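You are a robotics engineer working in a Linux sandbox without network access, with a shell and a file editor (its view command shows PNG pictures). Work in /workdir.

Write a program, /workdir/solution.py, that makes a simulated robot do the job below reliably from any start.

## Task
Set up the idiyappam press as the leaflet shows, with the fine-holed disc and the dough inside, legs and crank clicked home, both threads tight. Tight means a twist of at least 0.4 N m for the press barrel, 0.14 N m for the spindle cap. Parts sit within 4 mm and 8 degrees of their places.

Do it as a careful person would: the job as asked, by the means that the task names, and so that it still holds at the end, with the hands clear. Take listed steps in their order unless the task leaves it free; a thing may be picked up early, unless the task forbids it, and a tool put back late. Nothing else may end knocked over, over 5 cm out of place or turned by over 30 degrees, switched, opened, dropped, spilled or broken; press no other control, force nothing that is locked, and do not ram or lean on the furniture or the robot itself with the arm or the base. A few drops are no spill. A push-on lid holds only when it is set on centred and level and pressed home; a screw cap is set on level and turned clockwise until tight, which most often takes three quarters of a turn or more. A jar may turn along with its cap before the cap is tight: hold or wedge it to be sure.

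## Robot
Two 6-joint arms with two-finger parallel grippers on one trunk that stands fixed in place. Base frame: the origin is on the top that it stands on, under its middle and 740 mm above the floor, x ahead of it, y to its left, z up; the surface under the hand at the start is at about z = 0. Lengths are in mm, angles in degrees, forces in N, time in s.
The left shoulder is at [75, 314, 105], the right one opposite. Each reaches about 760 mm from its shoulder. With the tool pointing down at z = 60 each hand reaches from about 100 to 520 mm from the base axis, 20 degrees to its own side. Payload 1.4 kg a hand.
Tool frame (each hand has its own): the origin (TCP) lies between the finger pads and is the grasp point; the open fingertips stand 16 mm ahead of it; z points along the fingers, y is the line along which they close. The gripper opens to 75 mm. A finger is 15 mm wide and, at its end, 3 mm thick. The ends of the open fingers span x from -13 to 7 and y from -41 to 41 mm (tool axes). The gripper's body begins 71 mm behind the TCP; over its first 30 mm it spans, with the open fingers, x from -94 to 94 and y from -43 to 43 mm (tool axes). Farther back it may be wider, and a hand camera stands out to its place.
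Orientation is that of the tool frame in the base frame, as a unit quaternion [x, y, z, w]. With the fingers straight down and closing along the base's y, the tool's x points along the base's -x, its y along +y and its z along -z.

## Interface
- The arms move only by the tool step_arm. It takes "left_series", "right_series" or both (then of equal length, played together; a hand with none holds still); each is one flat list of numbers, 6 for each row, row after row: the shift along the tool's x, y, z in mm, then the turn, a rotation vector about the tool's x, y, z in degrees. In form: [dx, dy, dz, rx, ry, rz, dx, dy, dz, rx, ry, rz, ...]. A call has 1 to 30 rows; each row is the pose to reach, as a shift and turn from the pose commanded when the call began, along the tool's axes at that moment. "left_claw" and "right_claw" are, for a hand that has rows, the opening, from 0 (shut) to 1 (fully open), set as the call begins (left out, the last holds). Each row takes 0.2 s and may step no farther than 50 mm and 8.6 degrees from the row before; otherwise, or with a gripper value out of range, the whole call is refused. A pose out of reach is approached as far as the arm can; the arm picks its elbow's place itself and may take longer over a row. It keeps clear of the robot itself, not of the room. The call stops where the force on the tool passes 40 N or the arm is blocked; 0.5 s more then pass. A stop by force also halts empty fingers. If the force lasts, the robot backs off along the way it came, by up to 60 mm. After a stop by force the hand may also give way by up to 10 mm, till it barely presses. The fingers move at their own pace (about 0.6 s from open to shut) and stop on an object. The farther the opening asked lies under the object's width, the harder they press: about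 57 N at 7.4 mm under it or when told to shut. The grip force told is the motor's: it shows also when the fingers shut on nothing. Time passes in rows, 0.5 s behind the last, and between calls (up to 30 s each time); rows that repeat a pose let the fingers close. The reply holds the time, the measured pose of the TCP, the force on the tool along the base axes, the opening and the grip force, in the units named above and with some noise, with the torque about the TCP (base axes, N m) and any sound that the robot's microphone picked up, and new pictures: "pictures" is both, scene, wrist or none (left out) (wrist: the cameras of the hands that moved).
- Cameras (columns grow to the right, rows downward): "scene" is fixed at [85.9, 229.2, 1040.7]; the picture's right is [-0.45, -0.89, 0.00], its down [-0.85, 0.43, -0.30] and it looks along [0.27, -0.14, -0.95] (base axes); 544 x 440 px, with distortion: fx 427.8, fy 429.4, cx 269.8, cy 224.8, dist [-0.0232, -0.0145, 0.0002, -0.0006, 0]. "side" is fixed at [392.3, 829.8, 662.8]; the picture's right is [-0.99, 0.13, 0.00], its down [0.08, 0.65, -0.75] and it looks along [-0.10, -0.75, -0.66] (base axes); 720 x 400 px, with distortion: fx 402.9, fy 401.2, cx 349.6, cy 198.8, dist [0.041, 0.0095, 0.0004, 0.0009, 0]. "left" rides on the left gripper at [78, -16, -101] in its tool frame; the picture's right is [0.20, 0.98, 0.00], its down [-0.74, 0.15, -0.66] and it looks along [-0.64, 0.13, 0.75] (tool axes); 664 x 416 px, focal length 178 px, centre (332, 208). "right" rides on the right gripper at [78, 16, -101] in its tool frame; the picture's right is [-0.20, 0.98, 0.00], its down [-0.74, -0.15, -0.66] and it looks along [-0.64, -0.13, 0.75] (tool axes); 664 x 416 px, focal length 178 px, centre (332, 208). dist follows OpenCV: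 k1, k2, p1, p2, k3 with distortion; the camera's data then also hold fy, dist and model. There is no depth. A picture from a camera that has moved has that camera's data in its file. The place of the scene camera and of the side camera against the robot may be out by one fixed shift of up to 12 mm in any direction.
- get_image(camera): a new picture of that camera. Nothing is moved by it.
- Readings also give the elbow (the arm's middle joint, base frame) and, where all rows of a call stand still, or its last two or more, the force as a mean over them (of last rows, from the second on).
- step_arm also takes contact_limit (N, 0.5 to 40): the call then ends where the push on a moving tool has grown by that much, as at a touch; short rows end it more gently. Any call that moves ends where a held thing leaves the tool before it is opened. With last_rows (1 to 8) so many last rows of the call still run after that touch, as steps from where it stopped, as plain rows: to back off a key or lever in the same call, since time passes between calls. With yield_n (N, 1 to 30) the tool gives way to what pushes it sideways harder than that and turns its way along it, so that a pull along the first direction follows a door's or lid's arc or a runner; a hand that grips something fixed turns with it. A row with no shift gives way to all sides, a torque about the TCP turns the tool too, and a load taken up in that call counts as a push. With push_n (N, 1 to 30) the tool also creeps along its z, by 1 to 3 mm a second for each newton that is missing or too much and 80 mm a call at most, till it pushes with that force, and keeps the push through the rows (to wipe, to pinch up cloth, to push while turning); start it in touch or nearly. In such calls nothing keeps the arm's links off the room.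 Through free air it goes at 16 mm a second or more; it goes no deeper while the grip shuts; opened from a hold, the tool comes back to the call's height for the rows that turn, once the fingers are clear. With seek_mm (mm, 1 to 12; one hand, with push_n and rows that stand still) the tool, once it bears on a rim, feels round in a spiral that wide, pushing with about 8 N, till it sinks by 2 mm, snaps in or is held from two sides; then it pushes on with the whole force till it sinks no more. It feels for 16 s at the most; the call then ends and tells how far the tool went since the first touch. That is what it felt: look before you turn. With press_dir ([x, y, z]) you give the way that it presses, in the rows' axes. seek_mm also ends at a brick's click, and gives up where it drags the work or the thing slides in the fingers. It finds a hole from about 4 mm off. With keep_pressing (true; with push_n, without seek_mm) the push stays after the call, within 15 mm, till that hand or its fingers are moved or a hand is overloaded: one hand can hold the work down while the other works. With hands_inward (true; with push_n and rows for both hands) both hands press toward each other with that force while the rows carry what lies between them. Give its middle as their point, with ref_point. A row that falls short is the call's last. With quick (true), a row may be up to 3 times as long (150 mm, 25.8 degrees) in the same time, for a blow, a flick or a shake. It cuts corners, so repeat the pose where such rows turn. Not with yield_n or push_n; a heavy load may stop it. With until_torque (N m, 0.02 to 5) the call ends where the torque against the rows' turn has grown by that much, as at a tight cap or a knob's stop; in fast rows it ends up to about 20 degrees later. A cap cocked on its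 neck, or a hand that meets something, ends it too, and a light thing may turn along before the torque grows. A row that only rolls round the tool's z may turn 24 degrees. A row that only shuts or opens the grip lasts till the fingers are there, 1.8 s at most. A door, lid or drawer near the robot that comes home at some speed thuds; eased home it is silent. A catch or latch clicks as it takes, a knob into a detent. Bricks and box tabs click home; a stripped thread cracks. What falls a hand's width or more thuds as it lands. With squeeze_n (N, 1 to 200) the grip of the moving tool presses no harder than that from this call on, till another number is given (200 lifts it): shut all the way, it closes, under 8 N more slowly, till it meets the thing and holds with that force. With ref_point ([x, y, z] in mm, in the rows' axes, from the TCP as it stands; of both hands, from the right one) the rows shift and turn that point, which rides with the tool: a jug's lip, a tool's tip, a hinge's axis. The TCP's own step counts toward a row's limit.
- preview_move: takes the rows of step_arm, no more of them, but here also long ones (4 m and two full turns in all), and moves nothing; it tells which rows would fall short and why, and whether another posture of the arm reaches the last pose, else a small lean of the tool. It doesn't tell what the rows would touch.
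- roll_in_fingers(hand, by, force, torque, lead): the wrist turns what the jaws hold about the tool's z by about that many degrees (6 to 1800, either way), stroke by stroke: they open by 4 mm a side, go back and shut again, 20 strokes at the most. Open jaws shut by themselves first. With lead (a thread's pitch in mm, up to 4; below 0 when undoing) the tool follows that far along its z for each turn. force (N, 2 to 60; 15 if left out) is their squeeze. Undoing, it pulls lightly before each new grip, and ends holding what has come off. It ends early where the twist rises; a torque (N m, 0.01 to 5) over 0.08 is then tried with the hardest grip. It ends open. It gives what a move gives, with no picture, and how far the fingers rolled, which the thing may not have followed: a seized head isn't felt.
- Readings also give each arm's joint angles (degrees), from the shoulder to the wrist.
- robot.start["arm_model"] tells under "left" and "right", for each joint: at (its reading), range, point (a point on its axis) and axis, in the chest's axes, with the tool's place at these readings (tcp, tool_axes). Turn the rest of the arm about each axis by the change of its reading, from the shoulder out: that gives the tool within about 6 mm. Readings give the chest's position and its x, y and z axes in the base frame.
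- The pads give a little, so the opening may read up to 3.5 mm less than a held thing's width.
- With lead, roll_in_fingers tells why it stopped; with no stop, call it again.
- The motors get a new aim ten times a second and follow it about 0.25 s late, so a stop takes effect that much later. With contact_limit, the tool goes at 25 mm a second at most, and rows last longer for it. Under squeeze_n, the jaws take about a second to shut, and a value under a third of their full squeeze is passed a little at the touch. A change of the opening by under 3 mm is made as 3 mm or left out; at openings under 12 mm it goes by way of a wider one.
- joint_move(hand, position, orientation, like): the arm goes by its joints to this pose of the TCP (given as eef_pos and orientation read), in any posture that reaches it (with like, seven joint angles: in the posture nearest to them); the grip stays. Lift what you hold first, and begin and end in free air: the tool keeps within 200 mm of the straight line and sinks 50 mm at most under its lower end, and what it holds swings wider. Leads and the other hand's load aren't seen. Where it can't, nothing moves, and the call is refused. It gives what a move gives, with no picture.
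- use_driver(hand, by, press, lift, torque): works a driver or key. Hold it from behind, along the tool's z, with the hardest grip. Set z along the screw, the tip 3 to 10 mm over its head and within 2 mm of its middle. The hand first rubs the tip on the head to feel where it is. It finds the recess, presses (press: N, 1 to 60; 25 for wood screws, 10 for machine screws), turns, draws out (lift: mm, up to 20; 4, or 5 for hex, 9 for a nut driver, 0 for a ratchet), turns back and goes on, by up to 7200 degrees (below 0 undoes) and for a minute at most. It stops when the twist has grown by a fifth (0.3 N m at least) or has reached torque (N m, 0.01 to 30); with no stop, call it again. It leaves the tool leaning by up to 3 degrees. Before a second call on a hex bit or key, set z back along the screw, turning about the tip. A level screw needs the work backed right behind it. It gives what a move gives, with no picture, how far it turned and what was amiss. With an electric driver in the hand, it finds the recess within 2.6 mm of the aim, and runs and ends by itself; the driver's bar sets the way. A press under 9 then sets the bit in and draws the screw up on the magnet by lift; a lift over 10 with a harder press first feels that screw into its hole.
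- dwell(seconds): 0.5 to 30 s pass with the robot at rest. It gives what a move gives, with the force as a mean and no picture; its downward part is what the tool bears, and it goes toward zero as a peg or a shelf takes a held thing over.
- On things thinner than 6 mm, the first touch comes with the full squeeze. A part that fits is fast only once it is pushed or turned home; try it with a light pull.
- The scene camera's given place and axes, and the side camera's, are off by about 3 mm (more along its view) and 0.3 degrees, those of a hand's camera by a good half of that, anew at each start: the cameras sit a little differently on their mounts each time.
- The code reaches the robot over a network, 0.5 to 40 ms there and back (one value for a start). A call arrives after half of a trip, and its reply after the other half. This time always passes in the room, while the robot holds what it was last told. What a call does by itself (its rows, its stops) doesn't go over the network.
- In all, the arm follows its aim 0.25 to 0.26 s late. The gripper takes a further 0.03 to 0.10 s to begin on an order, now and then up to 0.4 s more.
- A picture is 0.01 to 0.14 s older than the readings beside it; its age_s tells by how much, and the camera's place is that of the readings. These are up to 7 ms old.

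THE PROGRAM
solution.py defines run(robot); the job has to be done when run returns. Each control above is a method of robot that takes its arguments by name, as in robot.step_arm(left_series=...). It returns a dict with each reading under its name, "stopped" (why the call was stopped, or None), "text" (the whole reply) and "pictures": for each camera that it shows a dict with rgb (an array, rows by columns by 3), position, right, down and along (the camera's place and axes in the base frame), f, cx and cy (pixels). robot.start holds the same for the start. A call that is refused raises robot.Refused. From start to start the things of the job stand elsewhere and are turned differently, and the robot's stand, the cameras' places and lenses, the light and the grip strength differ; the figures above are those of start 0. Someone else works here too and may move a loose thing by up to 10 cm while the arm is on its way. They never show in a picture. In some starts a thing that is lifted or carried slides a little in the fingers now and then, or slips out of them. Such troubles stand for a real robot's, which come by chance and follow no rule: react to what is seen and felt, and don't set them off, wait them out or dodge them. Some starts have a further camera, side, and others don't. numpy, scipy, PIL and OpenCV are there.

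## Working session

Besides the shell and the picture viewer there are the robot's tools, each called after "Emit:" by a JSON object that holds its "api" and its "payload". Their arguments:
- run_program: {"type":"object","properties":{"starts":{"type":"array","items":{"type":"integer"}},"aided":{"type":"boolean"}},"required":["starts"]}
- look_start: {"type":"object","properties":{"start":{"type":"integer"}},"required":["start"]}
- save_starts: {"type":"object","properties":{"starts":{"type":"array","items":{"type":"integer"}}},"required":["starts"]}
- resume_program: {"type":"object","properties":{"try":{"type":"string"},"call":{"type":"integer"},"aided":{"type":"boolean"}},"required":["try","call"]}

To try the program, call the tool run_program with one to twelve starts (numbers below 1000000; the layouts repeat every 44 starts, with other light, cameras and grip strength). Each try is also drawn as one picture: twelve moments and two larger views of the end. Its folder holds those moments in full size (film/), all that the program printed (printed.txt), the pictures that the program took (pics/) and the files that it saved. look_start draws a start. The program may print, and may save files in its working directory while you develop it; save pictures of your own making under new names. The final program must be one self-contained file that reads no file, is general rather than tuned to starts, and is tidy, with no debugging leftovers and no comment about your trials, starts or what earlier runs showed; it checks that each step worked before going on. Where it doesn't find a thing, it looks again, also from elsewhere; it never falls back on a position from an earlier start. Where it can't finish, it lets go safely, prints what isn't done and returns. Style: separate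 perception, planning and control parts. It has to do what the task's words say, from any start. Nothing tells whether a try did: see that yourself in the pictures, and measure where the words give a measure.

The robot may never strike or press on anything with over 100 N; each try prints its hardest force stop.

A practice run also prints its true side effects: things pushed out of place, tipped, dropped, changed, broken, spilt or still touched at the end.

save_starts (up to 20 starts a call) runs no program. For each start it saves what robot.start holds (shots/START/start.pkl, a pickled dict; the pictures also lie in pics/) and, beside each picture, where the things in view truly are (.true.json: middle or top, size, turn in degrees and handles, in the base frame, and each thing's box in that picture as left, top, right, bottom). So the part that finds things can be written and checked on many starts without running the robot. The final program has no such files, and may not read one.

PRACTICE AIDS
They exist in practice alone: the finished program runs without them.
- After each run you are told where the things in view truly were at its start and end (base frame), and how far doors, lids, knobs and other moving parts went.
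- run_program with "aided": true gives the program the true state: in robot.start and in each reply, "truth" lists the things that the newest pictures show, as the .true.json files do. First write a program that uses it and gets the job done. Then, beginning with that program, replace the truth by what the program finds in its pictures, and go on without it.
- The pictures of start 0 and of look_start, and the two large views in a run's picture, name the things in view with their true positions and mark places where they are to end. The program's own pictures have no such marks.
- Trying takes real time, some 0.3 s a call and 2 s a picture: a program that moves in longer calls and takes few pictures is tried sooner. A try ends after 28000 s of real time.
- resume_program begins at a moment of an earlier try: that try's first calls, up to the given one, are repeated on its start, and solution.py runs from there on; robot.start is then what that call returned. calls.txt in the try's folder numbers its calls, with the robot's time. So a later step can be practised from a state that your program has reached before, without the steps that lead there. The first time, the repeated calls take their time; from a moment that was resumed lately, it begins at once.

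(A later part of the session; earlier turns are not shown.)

Emit:
{"api": "run_program", "payload": {"starts": [50,51,52,53,54,55,56,57], "aided": true}}

```text
start 50: the program ran to its end; ended at 1470 s after 759 calls; force stops 0; side effects: none; picture: runs/026_start50/film.png
truly, at the start (base frame, mm): round press board middle [271.0, 129.0, 10.0], turned -90.0 degrees; noodle dish middle [230.0, 497.0, 14.0], turned -86.0 degrees; three-cornered bracket middle [245.0, 345.0, 15.0], turned -86.0 degrees; fine-holed disc middle [200.0, -143.0, 16.0], turned -81.0 degrees; rice dough roll middle [275.0, -41.0, 31.0], turned -81.0 degrees; brass piston middle [282.0, -119.0, 16.0], turned -81.0 degrees; press leg middle [366.0, 526.0, 54.0], turned -86.0 degrees; press leg middle [370.0, 471.0, 54.0], turned -86.0 degrees; press leg middle [373.0, 416.0, 54.0], turned -86.0 degrees; press barrel middle [363.0, -52.0, 44.0], turned -81.0 degrees; spindle cap middle [381.0, -164.0, 39.0], turned -81.0 degrees; press crank middle [299.0, -225.0, 23.0], turned -81.0 degrees; dark tray middle [275.0, 415.0, 10.0], turned -86.0 degrees; dark tray middle [292.0, -148.0, 7.0], turned -81.0 degrees; slotted disc middle [212.0, -222.0, 16.0], turned -81.0 degrees; star-holed disc middle [187.0, -64.0, 16.0], turned -81.0 degrees
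truly, at the end (base frame, mm): round press board middle [271.0, 129.0, 10.0], turned -91.0 degrees; noodle dish middle [271.0, 131.0, 30.0], turned -159.0 degrees; three-cornered bracket middle [286.0, 129.0, 101.0], turned -92.0 degrees; fine-holed disc middle [271.0, 129.0, 97.0], turned -52.0 degrees; rice dough roll middle [344.0, 42.0, 19.0], turned -111.0 degrees; brass piston middle [282.0, -119.0, 16.0], turned -81.0 degrees; press leg middle [333.0, 128.0, 54.0], turned -155.0 degrees; press leg middle [239.0, 76.0, 54.0], turned -168.0 degrees; press leg middle [241.0, 184.0, 54.0], turned -142.0 degrees; press barrel middle [276.0, 150.0, 139.0], turned 77.0 degrees; spindle cap middle [380.0, -165.0, 39.0], turned -81.0 degrees; press crank middle [299.0, -225.0, 23.0], turned -81.0 degrees; dark tray middle [275.0, 415.0, 10.0], turned -86.0 degrees; slotted disc middle [212.0, -222.0, 16.0], turned -81.0 degrees
Setback (set in the barrel): stopped in row 6 (left hand): the held thing left the tool; the commanded pose is now the measured one
DROP 261 barrel [289.7  95.5 173. ]
Setback (set in the barrel): dropped on purpose
TIPPED 295 press barrel [427.0, 66.0, 19.0] 90
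Setback (set in the barrel): the barrel had fallen over
DROP 547 dough [292.5  55.2 197. ]
Setback (set in the dough): dropped on purpose
TIPPED 577 rice dough roll [344.0, 42.0, 19.0] 90
Setback (set in the dough): no arm can stand the dough up
TIPPED 608 rice dough roll [344.0, 42.0, 19.0] 90
Setback (set in the dough): no arm can stand the dough up
TIPPED 643 rice dough roll [344.0, 42.0, 19.0] 90
Setback (set in the dough): no arm can stand the dough up
TIPPED 666 rice dough roll [344.0, 42.0, 19.0] 90
Setback (set in the dough): no arm can stand the dough up
TIPPED 693 rice dough roll [344.0, 42.0, 19.0] 90
Setback (set in the dough): no arm can stand the dough up
TIPPED 724 rice dough roll [344.0, 42.0, 19.0] 90
Setback (set in the dough): no arm can stand the dough up
TIPPED 759 rice dough roll [344.0, 42.0, 19.0] 90
Setback (set in the dough): no arm can stand the dough up
Not done: set in the dough, set in the piston, set in the cap, screw the cap tight, set in the crank

start 51: the program ran to its end; ended at 829 s after 430 calls; force stops 0; side effects: none; picture: runs/026_start51/film.png
truly, at the start (base frame, mm): round press board middle [357.0, 170.0, 10.0], turned -90.0 degrees; noodle dish middle [287.0, 530.0, 14.0], turned -81.0 degrees; three-cornered bracket middle [317.0, 380.0, 15.0], turned -81.0 degrees; fine-holed disc middle [263.0, -79.0, 16.0], turned -94.0 degrees; rice dough roll middle [359.0, 2.0, 31.0], turned -94.0 degrees; brass piston middle [349.0, -75.0, 16.0], turned -94.0 degrees; press leg middle [420.0, 572.0, 54.0], turned -81.0 degrees; press leg middle [429.0, 518.0, 54.0], turned -81.0 degrees; press leg middle [438.0, 463.0, 54.0], turned -81.0 degrees; press barrel middle [442.0, -28.0, 44.0],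 turned -94.0 degrees; spindle cap middle [434.0, -142.0, 39.0], turned -94.0 degrees; press crank middle [341.0, -182.0, 23.0], turned -94.0 degrees; slotted disc middle [257.0, -159.0, 16.0], turned -94.0 degrees; dark tray middle [351.0, -106.0, 7.0], turned -94.0 degrees; dark tray middle [340.0, 452.0, 10.0], turned -81.0 degrees; star-holed disc middle [269.0, 1.0, 16.0], turned -94.0 degrees
truly, at the end (base frame, mm): round press board middle [357.0, 170.0, 10.0], turned -90.0 degrees; noodle dish middle [356.0, 172.0, 30.0], turned -147.0 degrees; three-cornered bracket middle [372.0, 171.0, 101.0], turned -90.0 degrees; fine-holed disc middle [348.0, 40.0, 14.0], turned 66.0 degrees; rice dough roll middle [360.0, 0.0, 31.0], turned -93.0 degrees; brass piston middle [349.0, -75.0, 16.0], turned -94.0 degrees; press leg middle [419.0, 170.0, 54.0], turned -122.0 degrees; press leg middle [326.0, 224.0, 54.0], turned -127.0 degrees; press leg middle [325.0, 117.0, 54.0], turned -138.0 degrees; press barrel middle [442.0, -28.0, 44.0], turned -94.0 degrees; spindle cap middle [434.0, -142.0, 39.0], turned -94.0 degrees; press crank middle [341.0, -182.0, 23.0], turned -94.0 degrees; dark tray middle [340.0, 452.0, 10.0], turned -81.0 degrees
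DROP 190 disc [354.   63.2 131.5]
Setback (set in the disc): dropped on purpose
TIPPED 220 fine-holed disc [348.0, 40.0, 14.0] 160
Setback (set in the disc): the disc is not to be found
TIPPED 255 fine-holed disc [348.0, 40.0, 14.0] 160
Setback (set in the disc): the disc is not to be found
TIPPED 294 fine-holed disc [348.0, 40.0, 14.0] 160
Setback (set in the disc): the disc is not to be found
TIPPED 321 fine-holed disc [348.0, 40.0, 14.0] 160
Setback (set in the disc): the disc is not to be found
TIPPED 352 fine-holed disc [348.0, 40.0, 14.0] 160
Setback (set in the disc): the disc is not to be found
TIPPED 387 fine-holed disc [348.0, 40.0, 14.0] 160
Setback (set in the disc): the disc is not to be found
TIPPED 426 fine-holed disc [348.0, 40.0, 14.0] 160
Setback (set in the disc): the disc is not to be found
Not done: set in the disc, set in the barrel, screw the barrel tight, set in the dough, set in the piston, set in the cap, screw the cap tight, set in the crank

start 52: the program ran to its end; ended at 915 s after 519 calls; force stops 0; side effects: none; picture: runs/026_start52/film.png
truly, at the start (base frame, mm): round press board middle [364.0, 67.0, 10.0], turned -100.0 degrees; noodle dish middle [278.0, 442.0, 14.0], turned -91.0 degrees; three-cornered bracket middle [281.0, 289.0, 15.0], turned -91.0 degrees; fine-holed disc middle [274.0, -188.0, 16.0], turned -91.0 degrees; rice dough roll middle [366.0, -102.0, 31.0], turned -91.0 degrees; brass piston middle [359.0, -180.0, 16.0], turned -91.0 degrees; press leg middle [417.0, 459.0, 54.0], turned -91.0 degrees; press leg middle [416.0, 404.0, 54.0], turned -91.0 degrees; press leg middle [415.0, 349.0, 54.0], turned -91.0 degrees; press barrel middle [450.0, -128.0, 44.0], turned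 -91.0 degrees; spindle cap middle [448.0, -241.0, 39.0], turned -91.0 degrees; press crank middle [357.0, -287.0, 23.0], turned -91.0 degrees; dark tray middle [317.0, 356.0, 10.0], turned -91.0 degrees; dark tray middle [363.0, -210.0, 7.0], turned -91.0 degrees; slotted disc middle [272.0, -268.0, 16.0], turned -91.0 degrees; star-holed disc middle [275.0, -108.0, 16.0], turned -91.0 degrees
truly, at the end (base frame, mm): round press board middle [363.0, 65.0, 10.0], turned -102.0 degrees; noodle dish middle [363.0, 67.0, 30.0], turned -163.0 degrees; three-cornered bracket middle [379.0, 61.0, 101.0], turned -102.0 degrees; fine-holed disc middle [364.0, 64.0, 97.0], turned -64.0 degrees; rice dough roll middle [371.0, 65.0, 191.0], turned -92.0 degrees; brass piston middle [366.0, -189.0, 16.0], turned -91.0 degrees; press leg middle [322.0, 19.0, 54.0], turned -166.0 degrees; press leg middle [344.0, 124.0, 54.0], turned -142.0 degrees; press leg middle [424.0, 52.0, 54.0], turned -136.0 degrees; press barrel middle [358.0, 44.0, 139.0], turned -105.0 degrees; spindle cap middle [448.0, -241.0, 39.0], turned -91.0 degrees; press crank middle [357.0, -287.0, 23.0], turned -91.0 degrees; dark tray middle [317.0, 356.0, 10.0], turned -91.0 degrees; slotted disc middle [272.0, -268.0, 16.0], turned -91.0 degrees
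Setback (look over the table): a hand's pictures do not agree with the scene camera's
DROP 444 dough [367.2  62.6 269.2]
Setback (set in the dough): dropped on purpose
TIPPED 476 rice dough roll [367.0, 70.0, 190.0] 30
DROP 488 piston [ 360.4 -184.7  260.9]
Setback (set in the piston): dropped on purpose
Broken off: ZeroDivisionError('integer division or modulo by zero')
Not done: set in the piston, set in the cap, screw the cap tight, set in the crank

start 53: the program ran to its end; ended at 875 s after 519 calls; force stops 0; side effects: none; picture: runs/026_start53/film.png
truly, at the start (base frame, mm): round press board middle [311.0, -114.0, 10.0], turned -85.0 degrees; noodle dish middle [301.0, 244.0, 14.0], turned -93.0 degrees; three-cornered bracket middle [300.0, 91.0, 15.0], turned -93.0 degrees; fine-holed disc middle [257.0, -369.0, 16.0], turned -98.0 degrees; rice dough roll middle [358.0, -294.0, 31.0], turned -98.0 degrees; brass piston middle [343.0, -370.0, 16.0], turned -98.0 degrees; press leg middle [440.0, 258.0, 54.0], turned -93.0 degrees; press leg middle [437.0, 203.0, 54.0], turned -93.0 degrees; press leg middle [435.0, 149.0, 54.0], turned -93.0 degrees; press barrel middle [439.0, -329.0, 44.0], turned -98.0 degrees; spindle cap middle [423.0, -442.0, 39.0], turned -98.0 degrees; press crank middle [328.0, -477.0, 23.0], turned -98.0 degrees; star-holed disc middle [268.0, -289.0, 16.0], turned -98.0 degrees; dark tray middle [343.0, -401.0, 7.0], turned -98.0 degrees; dark tray middle [337.0, 158.0, 10.0], turned -93.0 degrees; slotted disc middle [246.0, -448.0, 16.0], turned -98.0 degrees
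truly, at the end (base frame, mm): round press board middle [311.0, -115.0, 10.0], turned -87.0 degrees; noodle dish middle [312.0, -114.0, 30.0], turned -171.0 degrees; three-cornered bracket middle [327.0, -115.0, 101.0], turned -88.0 degrees; fine-holed disc middle [310.0, -116.0, 97.0], turned -45.0 degrees; rice dough roll middle [311.0, -115.0, 126.0], turned -63.0 degrees; brass piston middle [311.0, -115.0, 165.0], turned -47.0 degrees; press leg middle [278.0, -63.0, 54.0], turned -144.0 degrees; press leg middle [283.0, -171.0, 54.0], turned -145.0 degrees; press leg middle [373.0, -112.0, 54.0], turned -124.0 degrees; press barrel middle [311.0, -137.0, 139.0], turned -91.0 degrees; spindle cap middle [436.0, -370.0, 39.0], turned -87.0 degrees; press crank middle [328.0, -477.0, 23.0], turned -98.0 degrees; slotted disc middle [246.0, -448.0, 16.0], turned -98.0 degrees; dark tray middle [343.0, -401.0, 7.0], turned -98.0 degrees; star-holed disc middle [268.0, -289.0, 16.0], turned -98.0 degrees
DROP 57 leg [443.5  35.1  59.2]
Setback (set in leg 1): dropped on purpose
DROP 489 cap [ 441.7 -383.4   79.4]
Setback (set in the cap): dropped on purpose
Broken off: ZeroDivisionError('integer division or modulo by zero')
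Not done: set in the cap, screw the cap tight, set in the crank

start 54: the program ran to its end; ended at 1034 s after 388 calls; force stops 0; side effects: none; picture: runs/026_start54/film.png
truly, at the start (base frame, mm): round press board middle [323.0, -145.0, 10.0], turned -90.0 degrees; noodle dish middle [294.0, 252.0, 14.0], turned -92.0 degrees; three-cornered bracket middle [293.0, 99.0, 15.0], turned -92.0 degrees; fine-holed disc middle [244.0, -385.0, 16.0], turned -97.0 degrees; rice dough roll middle [344.0, -310.0, 31.0], turned -97.0 degrees; brass piston middle [329.0, -386.0, 16.0], turned -97.0 degrees; press leg middle [432.0, 267.0, 54.0], turned -92.0 degrees; press leg middle [430.0, 212.0, 54.0], turned -92.0 degrees; press leg middle [428.0, 157.0, 54.0], turned -92.0 degrees; press barrel middle [425.0, -344.0, 44.0], turned -97.0 degrees; spindle cap middle [411.0, -457.0, 39.0], turned -97.0 degrees; press crank middle [316.0, -493.0, 23.0], turned -97.0 degrees; dark tray middle [330.0, 165.0, 10.0], turned -92.0 degrees; star-holed disc middle [254.0, -306.0, 16.0], turned -97.0 degrees; dark tray middle [331.0, -417.0, 7.0], turned -97.0 degrees; press leaflet middle [603.0, -166.0, 133.0], turned -91.0 degrees
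truly, at the end (base frame, mm): round press board middle [323.0, -145.0, 10.0], turned -90.0 degrees; noodle dish middle [294.0, 252.0, 14.0], turned -92.0 degrees; three-cornered bracket middle [293.0, 99.0, 15.0], turned -92.0 degrees; fine-holed disc middle [244.0, -385.0, 16.0], turned -97.0 degrees; rice dough roll middle [344.0, -310.0, 31.0], turned -97.0 degrees; brass piston middle [329.0, -386.0, 16.0], turned -97.0 degrees; press leg middle [291.0, -199.0, 54.0], turned -154.0 degrees; press leg middle [385.0, -145.0, 54.0], turned -134.0 degrees; press leg middle [491.0, -131.0, 8.0], turned 168.0 degrees; press barrel middle [425.0, -344.0, 44.0], turned -97.0 degrees; spindle cap middle [411.0, -457.0, 39.0], turned -97.0 degrees; press crank middle [316.0, -493.0, 23.0], turned -97.0 degrees; slotted disc middle [234.0, -465.0, 16.0], turned -97.0 degrees; dark tray middle [331.0, -417.0, 7.0], turned -97.0 degrees; star-holed disc middle [254.0, -306.0, 16.0], turned -97.0 degrees
DROP 57 leg [415.6 -59.4  54.7]
Setback (set in leg 1): dropped on purpose
Setback (set in leg 3): the leg is not to be found
TIPPED 178 press leg [491.0, -131.0, 8.0] 92
Setback (set in leg 3): the leg is not to be found
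TIPPED 213 press leg [491.0, -131.0, 8.0] 92
Setback (set in leg 3): the leg is not to be found
TIPPED 252 press leg [491.0, -131.0, 8.0] 92
Setback (set in leg 3): the leg is not to be found
TIPPED 279 press leg [491.0, -131.0, 8.0] 92
Setback (set in leg 3): the leg is not to be found
TIPPED 310 press leg [491.0, -131.0, 8.0] 92
Setback (set in leg 3): the leg is not to be found
TIPPED 345 press leg [491.0, -131.0, 8.0] 92
Setback (set in leg 3): the leg is not to be found
TIPPED 384 press leg [491.0, -131.0, 8.0] 92
Setback (set in leg 3): the leg is not to be found
Not done: set in leg 3, set in the dish, set in the bracket, set in the disc, set in the barrel, screw the barrel tight, set in the dough, set in the piston, set in the cap, screw the cap tight, set in the crank

start 55: the program ran to its end; ended at 822 s after 416 calls; force stops 0; side effects: none; picture: runs/026_start55/film.png
truly, at the start (base frame, mm): round press board middle [308.0, 152.0, 10.0], turned -95.0 degrees; noodle dish middle [317.0, 532.0, 14.0], turned -99.0 degrees; three-cornered bracket middle [297.0, 381.0, 15.0], turned -99.0 degrees; fine-holed disc middle [276.0, -89.0, 16.0], turned -91.0 degrees; rice dough roll middle [367.0, -2.0, 31.0], turned -91.0 degrees; brass piston middle [361.0, -80.0, 16.0], turned -91.0 degrees; press leg middle [456.0, 530.0, 54.0], turned -99.0 degrees; press leg middle [447.0, 475.0, 54.0], turned -99.0 degrees; press leg middle [438.0, 421.0, 54.0], turned -99.0 degrees; press barrel middle [452.0, -27.0, 44.0], turned -91.0 degrees; spindle cap middle [450.0, -141.0, 39.0], turned -91.0 degrees; press crank middle [359.0, -187.0, 23.0], turned -91.0 degrees; slotted disc middle [274.0, -169.0, 16.0], turned -91.0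 degrees; dark tray middle [365.0, -110.0, 7.0], turned -91.0 degrees; dark tray middle [342.0, 442.0, 10.0], turned -99.0 degrees; star-holed disc middle [277.0, -9.0, 16.0], turned -91.0 degrees
truly, at the end (base frame, mm): round press board middle [308.0, 152.0, 10.0], turned -95.0 degrees; noodle dish middle [363.0, 396.0, 17.0], turned -110.0 degrees; three-cornered bracket middle [297.0, 381.0, 15.0], turned -99.0 degrees; fine-holed disc middle [276.0, -89.0, 16.0], turned -91.0 degrees; rice dough roll middle [367.0, -2.0, 31.0], turned -91.0 degrees; brass piston middle [361.0, -80.0, 16.0], turned -91.0 degrees; press leg middle [272.0, 101.0, 54.0], turned -174.0 degrees; press leg middle [282.0, 208.0, 54.0], turned -133.0 degrees; press leg middle [370.0, 146.0, 54.0], turned -144.0 degrees; press barrel middle [452.0, -27.0, 44.0], turned -91.0 degrees; spindle cap middle [450.0, -141.0, 39.0], turned -91.0 degrees; press crank middle [359.0, -187.0, 23.0], turned -91.0 degrees; dark tray middle [342.0, 442.0, 10.0], turned -99.0 degrees; slotted disc middle [274.0, -169.0, 16.0], turned -91.0 degrees
DROP 56 leg [433.4 413.5  54.1]
Setback (set in leg 1): dropped on purpose
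DROP 176 dish [369.3 391.2  80. ]
Setback (set in the dish): dropped on purpose
Setback (set in the dish): the dish is not to be found
Setback (set in the dish): the dish is not to be found
Setback (set in the dish): the dish is not to be found
Setback (set in the dish): the dish is not to be found
Setback (set in the dish): the dish is not to be found
Setback (set in the dish): the dish is not to be found
Setback (set in the dish): the dish is not to be found
Not done: set in the dish, set in the bracket, set in the disc, set in the barrel, screw the barrel tight, set in the dough, set in the piston, set in the cap, screw the cap tight, set in the crank

start 56: the program ran to its end; ended at 1176 s after 662 calls; force stops 0; side effects: none; picture: runs/026_start56/film.png
truly, at the start (base frame, mm): round press board middle [319.0, -146.0, 10.0], turned -90.0 degrees; noodle dish middle [319.0, 211.0, 14.0], turned -92.0 degrees; three-cornered bracket middle [319.0, 58.0, 15.0], turned -92.0 degrees; fine-holed disc middle [240.0, -385.0, 16.0], turned -93.0 degrees; rice dough roll middle [334.0, -301.0, 31.0], turned -93.0 degrees; brass piston middle [325.0, -379.0, 16.0], turned -93.0 degrees; press leg middle [457.0, 226.0, 54.0], turned -92.0 degrees; press leg middle [456.0, 171.0, 54.0], turned -92.0 degrees; press leg middle [454.0, 116.0, 54.0], turned -92.0 degrees; press barrel middle [418.0, -330.0, 44.0], turned -93.0 degrees; spindle cap middle [412.0, -443.0, 39.0], turned -93.0 degrees; press crank middle [320.0, -486.0, 23.0], turned -93.0 degrees; dark tray middle [328.0, -409.0, 7.0], turned -93.0 degrees; star-holed disc middle [244.0, -305.0, 16.0], turned -93.0 degrees; dark tray middle [356.0, 124.0, 10.0], turned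 -92.0 degrees; press leaflet middle [616.0, -152.0, 133.0], turned -91.0 degrees
truly, at the end (base frame, mm): 
DROP 413 dough [ 352.5 -294.6  190. ]
Setback (set in the dough): dropped on purpose
TIPPED 444 rice dough roll [404.0, -296.0, 23.0] 90
Setback (set in the dough): the dough had fallen over
TIPPED 506 rice dough roll [150.0, -396.0, 70.0] 169
Setback (set in the dough): no arm can bring the dough to its place
TIPPED 542 rice dough roll [150.0, -396.0, 70.0] 169
Setback (set in the dough): no arm can bring the dough to its place
TIPPED 566 rice dough roll [150.0, -396.0, 70.0] 169
Setback (set in the dough): no arm can bring the dough to its place
TIPPED 594 rice dough roll [150.0, -396.0, 70.0] 169
Setback (set in the dough): no arm can bring the dough to its place
TIPPED 626 rice dough roll [150.0, -396.0, 70.0] 169
Setback (set in the dough): no arm can bring the dough to its place
TIPPED 662 rice dough roll [150.0, -396.0, 70.0] 169
Setback (set in the dough): no arm can bring the dough to its place
Not done: set in the dough, set in the piston, set in the cap, screw the cap tight, set in the crank

start 57: the program ran to its end; ended at 1028 s after 388 calls; force stops 0; side effects: none; picture: runs/026_start57/film.png
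truly, at the start (base frame, mm): round press board middle [309.0, -125.0, 10.0], turned -88.0 degrees; noodle dish middle [314.0, 216.0, 14.0], turned -90.0 degrees; three-cornered bracket middle [320.0, 63.0, 15.0], turned -90.0 degrees; fine-holed disc middle [235.0, -384.0, 16.0], turned -89.0 degrees; rice dough roll middle [323.0, -294.0, 31.0], turned -89.0 degrees; brass piston middle [320.0, -372.0, 16.0], turned -89.0 degrees; press leg middle [452.0, 236.0, 54.0], turned -90.0 degrees; press leg middle [452.0, 181.0, 54.0], turned -90.0 degrees; press leg middle [452.0, 126.0, 54.0], turned -90.0 degrees; press barrel middle [408.0, -316.0, 44.0], turned -89.0 degrees; spindle cap middle [411.0, -430.0, 39.0], turned -89.0 degrees; press crank middle [322.0, -479.0, 23.0], turned -89.0 degrees; dark tray middle [325.0, -402.0, 7.0], turned -89.0 degrees; star-holed disc middle [233.0, -304.0, 16.0], turned -89.0 degrees; dark tray middle [354.0, 131.0, 10.0], turned -90.0 degrees; slotted disc middle [237.0, -464.0, 16.0], turned -89.0 degrees
truly, at the end (base frame, mm): round press board middle [308.0, -125.0, 10.0], turned -88.0 degrees; noodle dish middle [314.0, 216.0, 14.0], turned -90.0 degrees; three-cornered bracket middle [320.0, 63.0, 15.0], turned -90.0 degrees; fine-holed disc middle [235.0, -384.0, 16.0], turned -89.0 degrees; rice dough roll middle [323.0, -294.0, 31.0], turned -89.0 degrees; brass piston middle [320.0, -372.0, 16.0], turned -89.0 degrees; press leg middle [280.0, -180.0, 54.0], turned -145.0 degrees; press leg middle [370.0, -122.0, 54.0], turned -126.0 degrees; press leg middle [427.0, -80.0, 8.0], turned 177.0 degrees; press barrel middle [408.0, -316.0, 44.0], turned -89.0 degrees; spindle cap middle [411.0, -430.0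, 39.0], turned -89.0 degrees; press crank middle [322.0, -479.0, 23.0], turned -89.0 degrees; slotted disc middle [237.0, -464.0, 16.0], turned -89.0 degrees; dark tray middle [325.0, -402.0, 7.0], turned -89.0 degrees; star-holed disc middle [233.0, -304.0, 16.0], turned -89.0 degrees
DROP 57 leg [434.3 -30.   54.3]
Setback (set in leg 1): dropped on purpose
TIPPED 87 press leg [427.0, -80.0, 8.0] 92
Setback (set in leg 3): the leg is not to be found
TIPPED 178 press leg [427.0, -80.0, 8.0] 92
Setback (set in leg 3): the leg is not to be found
TIPPED 213 press leg [427.0, -80.0, 8.0] 92
Setback (set in leg 3): the leg is not to be found
TIPPED 252 press leg [427.0, -80.0, 8.0] 92
Setback (set in leg 3): the leg is not to be found
TIPPED 279 press leg [427.0, -80.0, 8.0] 92
Setback (set in leg 3): the leg is not to be found
TIPPED 310 press leg [427.0, -80.0, 8.0] 92
Setback (set in leg 3): the leg is not to be found
TIPPED 345 press leg [427.0, -80.0, 8.0] 92
Setback (set in leg 3): the leg is not to be found
TIPPED 384 press leg [427.0, -80.0, 8.0] 92
Setback (set in leg 3): the leg is not to be found
Not done: set in leg 3, set in the dish, set in the bracket, set in the disc, set in the barrel, screw the barrel tight, set in the dough, set in the piston, set in the cap, screw the cap tight, set in the crank
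```

```bash
cd /workdir && awk '/LOOK AGAIN/{n++} n==1' runs/026_start56/out.txt | grep -v "travel.*gap 7[45]" | cut -c1-175 | head -42; echo; grep -A14 Traceback runs/026_start53/out.txt | tail -8; grep -A3 -B3 "SETBACK a hand" runs/026_start52/out.txt | cut -c1-150; ls runs/026_start56/pics | tail -4
```

```text
 416  LOOK AGAIN 6
 444  stock cpu 114.37 missing {}
 444  NEW board@[ 314.7 -137.8   -0. ] err[-3.3  8.2 -0. ] yaw1.1 tilt 0.0/0
 444  NEW dough@[ 427.4 -284.1   23.1] err[23.4 11.9 22.1] yaw-0.0 tilt 90.0/90
 444  TIPPED rice dough roll [404.0, -296.0, 23.0] 90 [1.0, 45.0]
 444  === STEP 8 dough clock 706.8 cpu 114.37
 445  travel right [ 393.8 -288.9   68.1] 8 39 gap 50.9
 446  sight_part 0.75 dough@[ 427.7 -283.6   22.8] err[23.7 12.4 21.8] yaw0.0 tilt 90.0/90 trim [-1.1  3.1 -0.7 -3.3  2.   0.2]
 447  approach z 44.83 miss [ 0.5 -0.4 -1.4] [-0.   0.  -0.7] F [-1.   0.3  1.3] gap 50.9
 448  approach z 32.83 miss [-0.2  1.5 -0.2] [-0.3  0.2  0.1] F [ 0.4 -0.4  2. ] gap 50.9
 449  sight_part 0.67 dough@[ 428.7 -283.8   22.5] err[24.7 12.2 21.5] yaw0.0 tilt 90.0/90 trim [ 1.3  3.9 -0.9 -3.7  2.   0.9]
 450  approach z 27.46 miss [ 0.3  1.5 -1.4] [-0.3  0.1  0.4] F [-1.8  1.5  0.8] gap 50.9
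 451  approach z 22.46 miss [ 0.8  1.3 -0.5] [-0.2 -0.2  0.3] F [-0.5  0.8  2.3] gap 50.9
 452  approach z 22.46 miss [-0.2  0.9 -1.2] [-0.3  0.   0.2] F [ 3.2  0.6 -0.8] gap 50.9
 453  approach z 22.46 miss [-0.1  0.9 -1.3] [-0.3 -0.   0.2] F [3.3 0.1 0.8] gap 50.9
 454  approach z 22.46 miss [-0.2  0.9 -1.2] [-0.3  0.   0.2] F [ 2.7  0.5 -0.5] gap 50.9
 455  fingers 0 -> 31.9
 456  PUT DOWN [ 145.6 -388.1   -0.1] 10.0
 458  travel right [ 148.9 -382.4   78.4] -120 -41 gap 31.9
 459  sight_part 0.68 tray@[352.5 132.8   0. ] err[ 24.5 541.8   0. ] yaw1.1 tilt 0.0/0 | tray@[ 326.1 -401.8    0. ] err[-1.9  7.2  0. ] yaw0.3 tilt 0.0/0 trim [ 2.2  1.7 -1.
 460  approach z 39.86 miss [-0.5  0.7 -0.3] [ 1.5  0.2 -0.2] F [0.1 0.7 0.4] gap 31.9
 461  approach z 34.86 miss [0.8 0.6 0.6] [-0. -0.  0.] F [-1.  -2.2 -1.2] gap 31.9
 462  approach z 29.86 miss [-0.5  1.6  0.1] [ 0.4  0.  -0.7] F [ 1.2 -1.2  1.2] gap 31.9
 463  approach z 24.86 miss [-0.4  1.2 -0.4] [ 0.3  0.  -0.7] F [-0.5 -0.9  1.8] gap 31.9
 464  approach z 19.86 miss [-0.5  1.2 -1. ] [ 0.4 -0.  -0.7] F [-0.5 -0.6  1.2] gap 31.9
 465  approach z 14.86 miss [ 0.  -0.3 -0.5] [ 0.2 -0.  -0.5] F [-0.1 -0.6  0.6] gap 31.9
 466  approach z 9.86 miss [ 0.1  1.3 -0.5] [ 0.4 -0.  -0.4] F [-0.6 -0.3  1.2] gap 31.9
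 467  approach z 2.86 miss [ 0.1  0.4 -0.1] [ 0.3 -0.  -0.4] F [-0.8  0.2  0.8] gap 31.9
 468  approach z -0.14 miss [0.1 0.7 1.6] [ 0.5 -0.1 -0.5] F [-0.4  0.   2.9] gap 31.9
 469  approach z -2.14 miss [1.1 1.5 3.4] [ 0.9 -0.2 -0.6] F [-0.7 -1.2  3.2] gap 31.9
 470  press 0.0 hd -120.51 lag -0.31 miss [-0.1 -0.   0.3] z 1.49 F [ 1.6 -1.3  0.4] M -0.01 gap 31.9
 471  fingers 55 -> 54.9
 472  !!! SETBACK the dough had fallen over
 474  travel right [ 114.2 -535.6  228.4] -78 21 gap 54.9

  File "solution.py", line 2040, in f
    try: r=g(*a,**k)
           ~^^^^^^^^
  File "solution.py", line 1758, in look_again
    self.bench.take_stock([view for arm in self.arms for view in self.look_round(arm, self.bench.board, count)])
    ~~~~~~~~~~~~~~~~~~~~~^^^^^^^^^^^^^^^^^^^^^^^^^^^^^^^^^^^^^^^^^^^^^^^^^^^^^^^^^^^^^^^^^^^^^^^^^^^^^^^^^^^^^^^
  File "solution.py", line 2040, in f
    try: r=g(*a,**k)
  45  travel right [225.6 116.2 165. ] 11 30 gap 75.0
  47  > ['head pan, tilt: [13.4, 58.0]']
  47  travel right [ 112.7 -547.7  230.4] -78 22 gap 75.0
  47  !!! SETBACK a hand's pictures do not agree with the scene camera's
  48  > ['head pan, tilt: [13.4, 58.0]']
  48  travel left [116.6 544.5 219.9] 79 18 gap 75.0
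  49  > ['head pan, tilt: [13.4, 58.0]']
710_right.json
710_right.png
712_scene.json
712_scene.png
```

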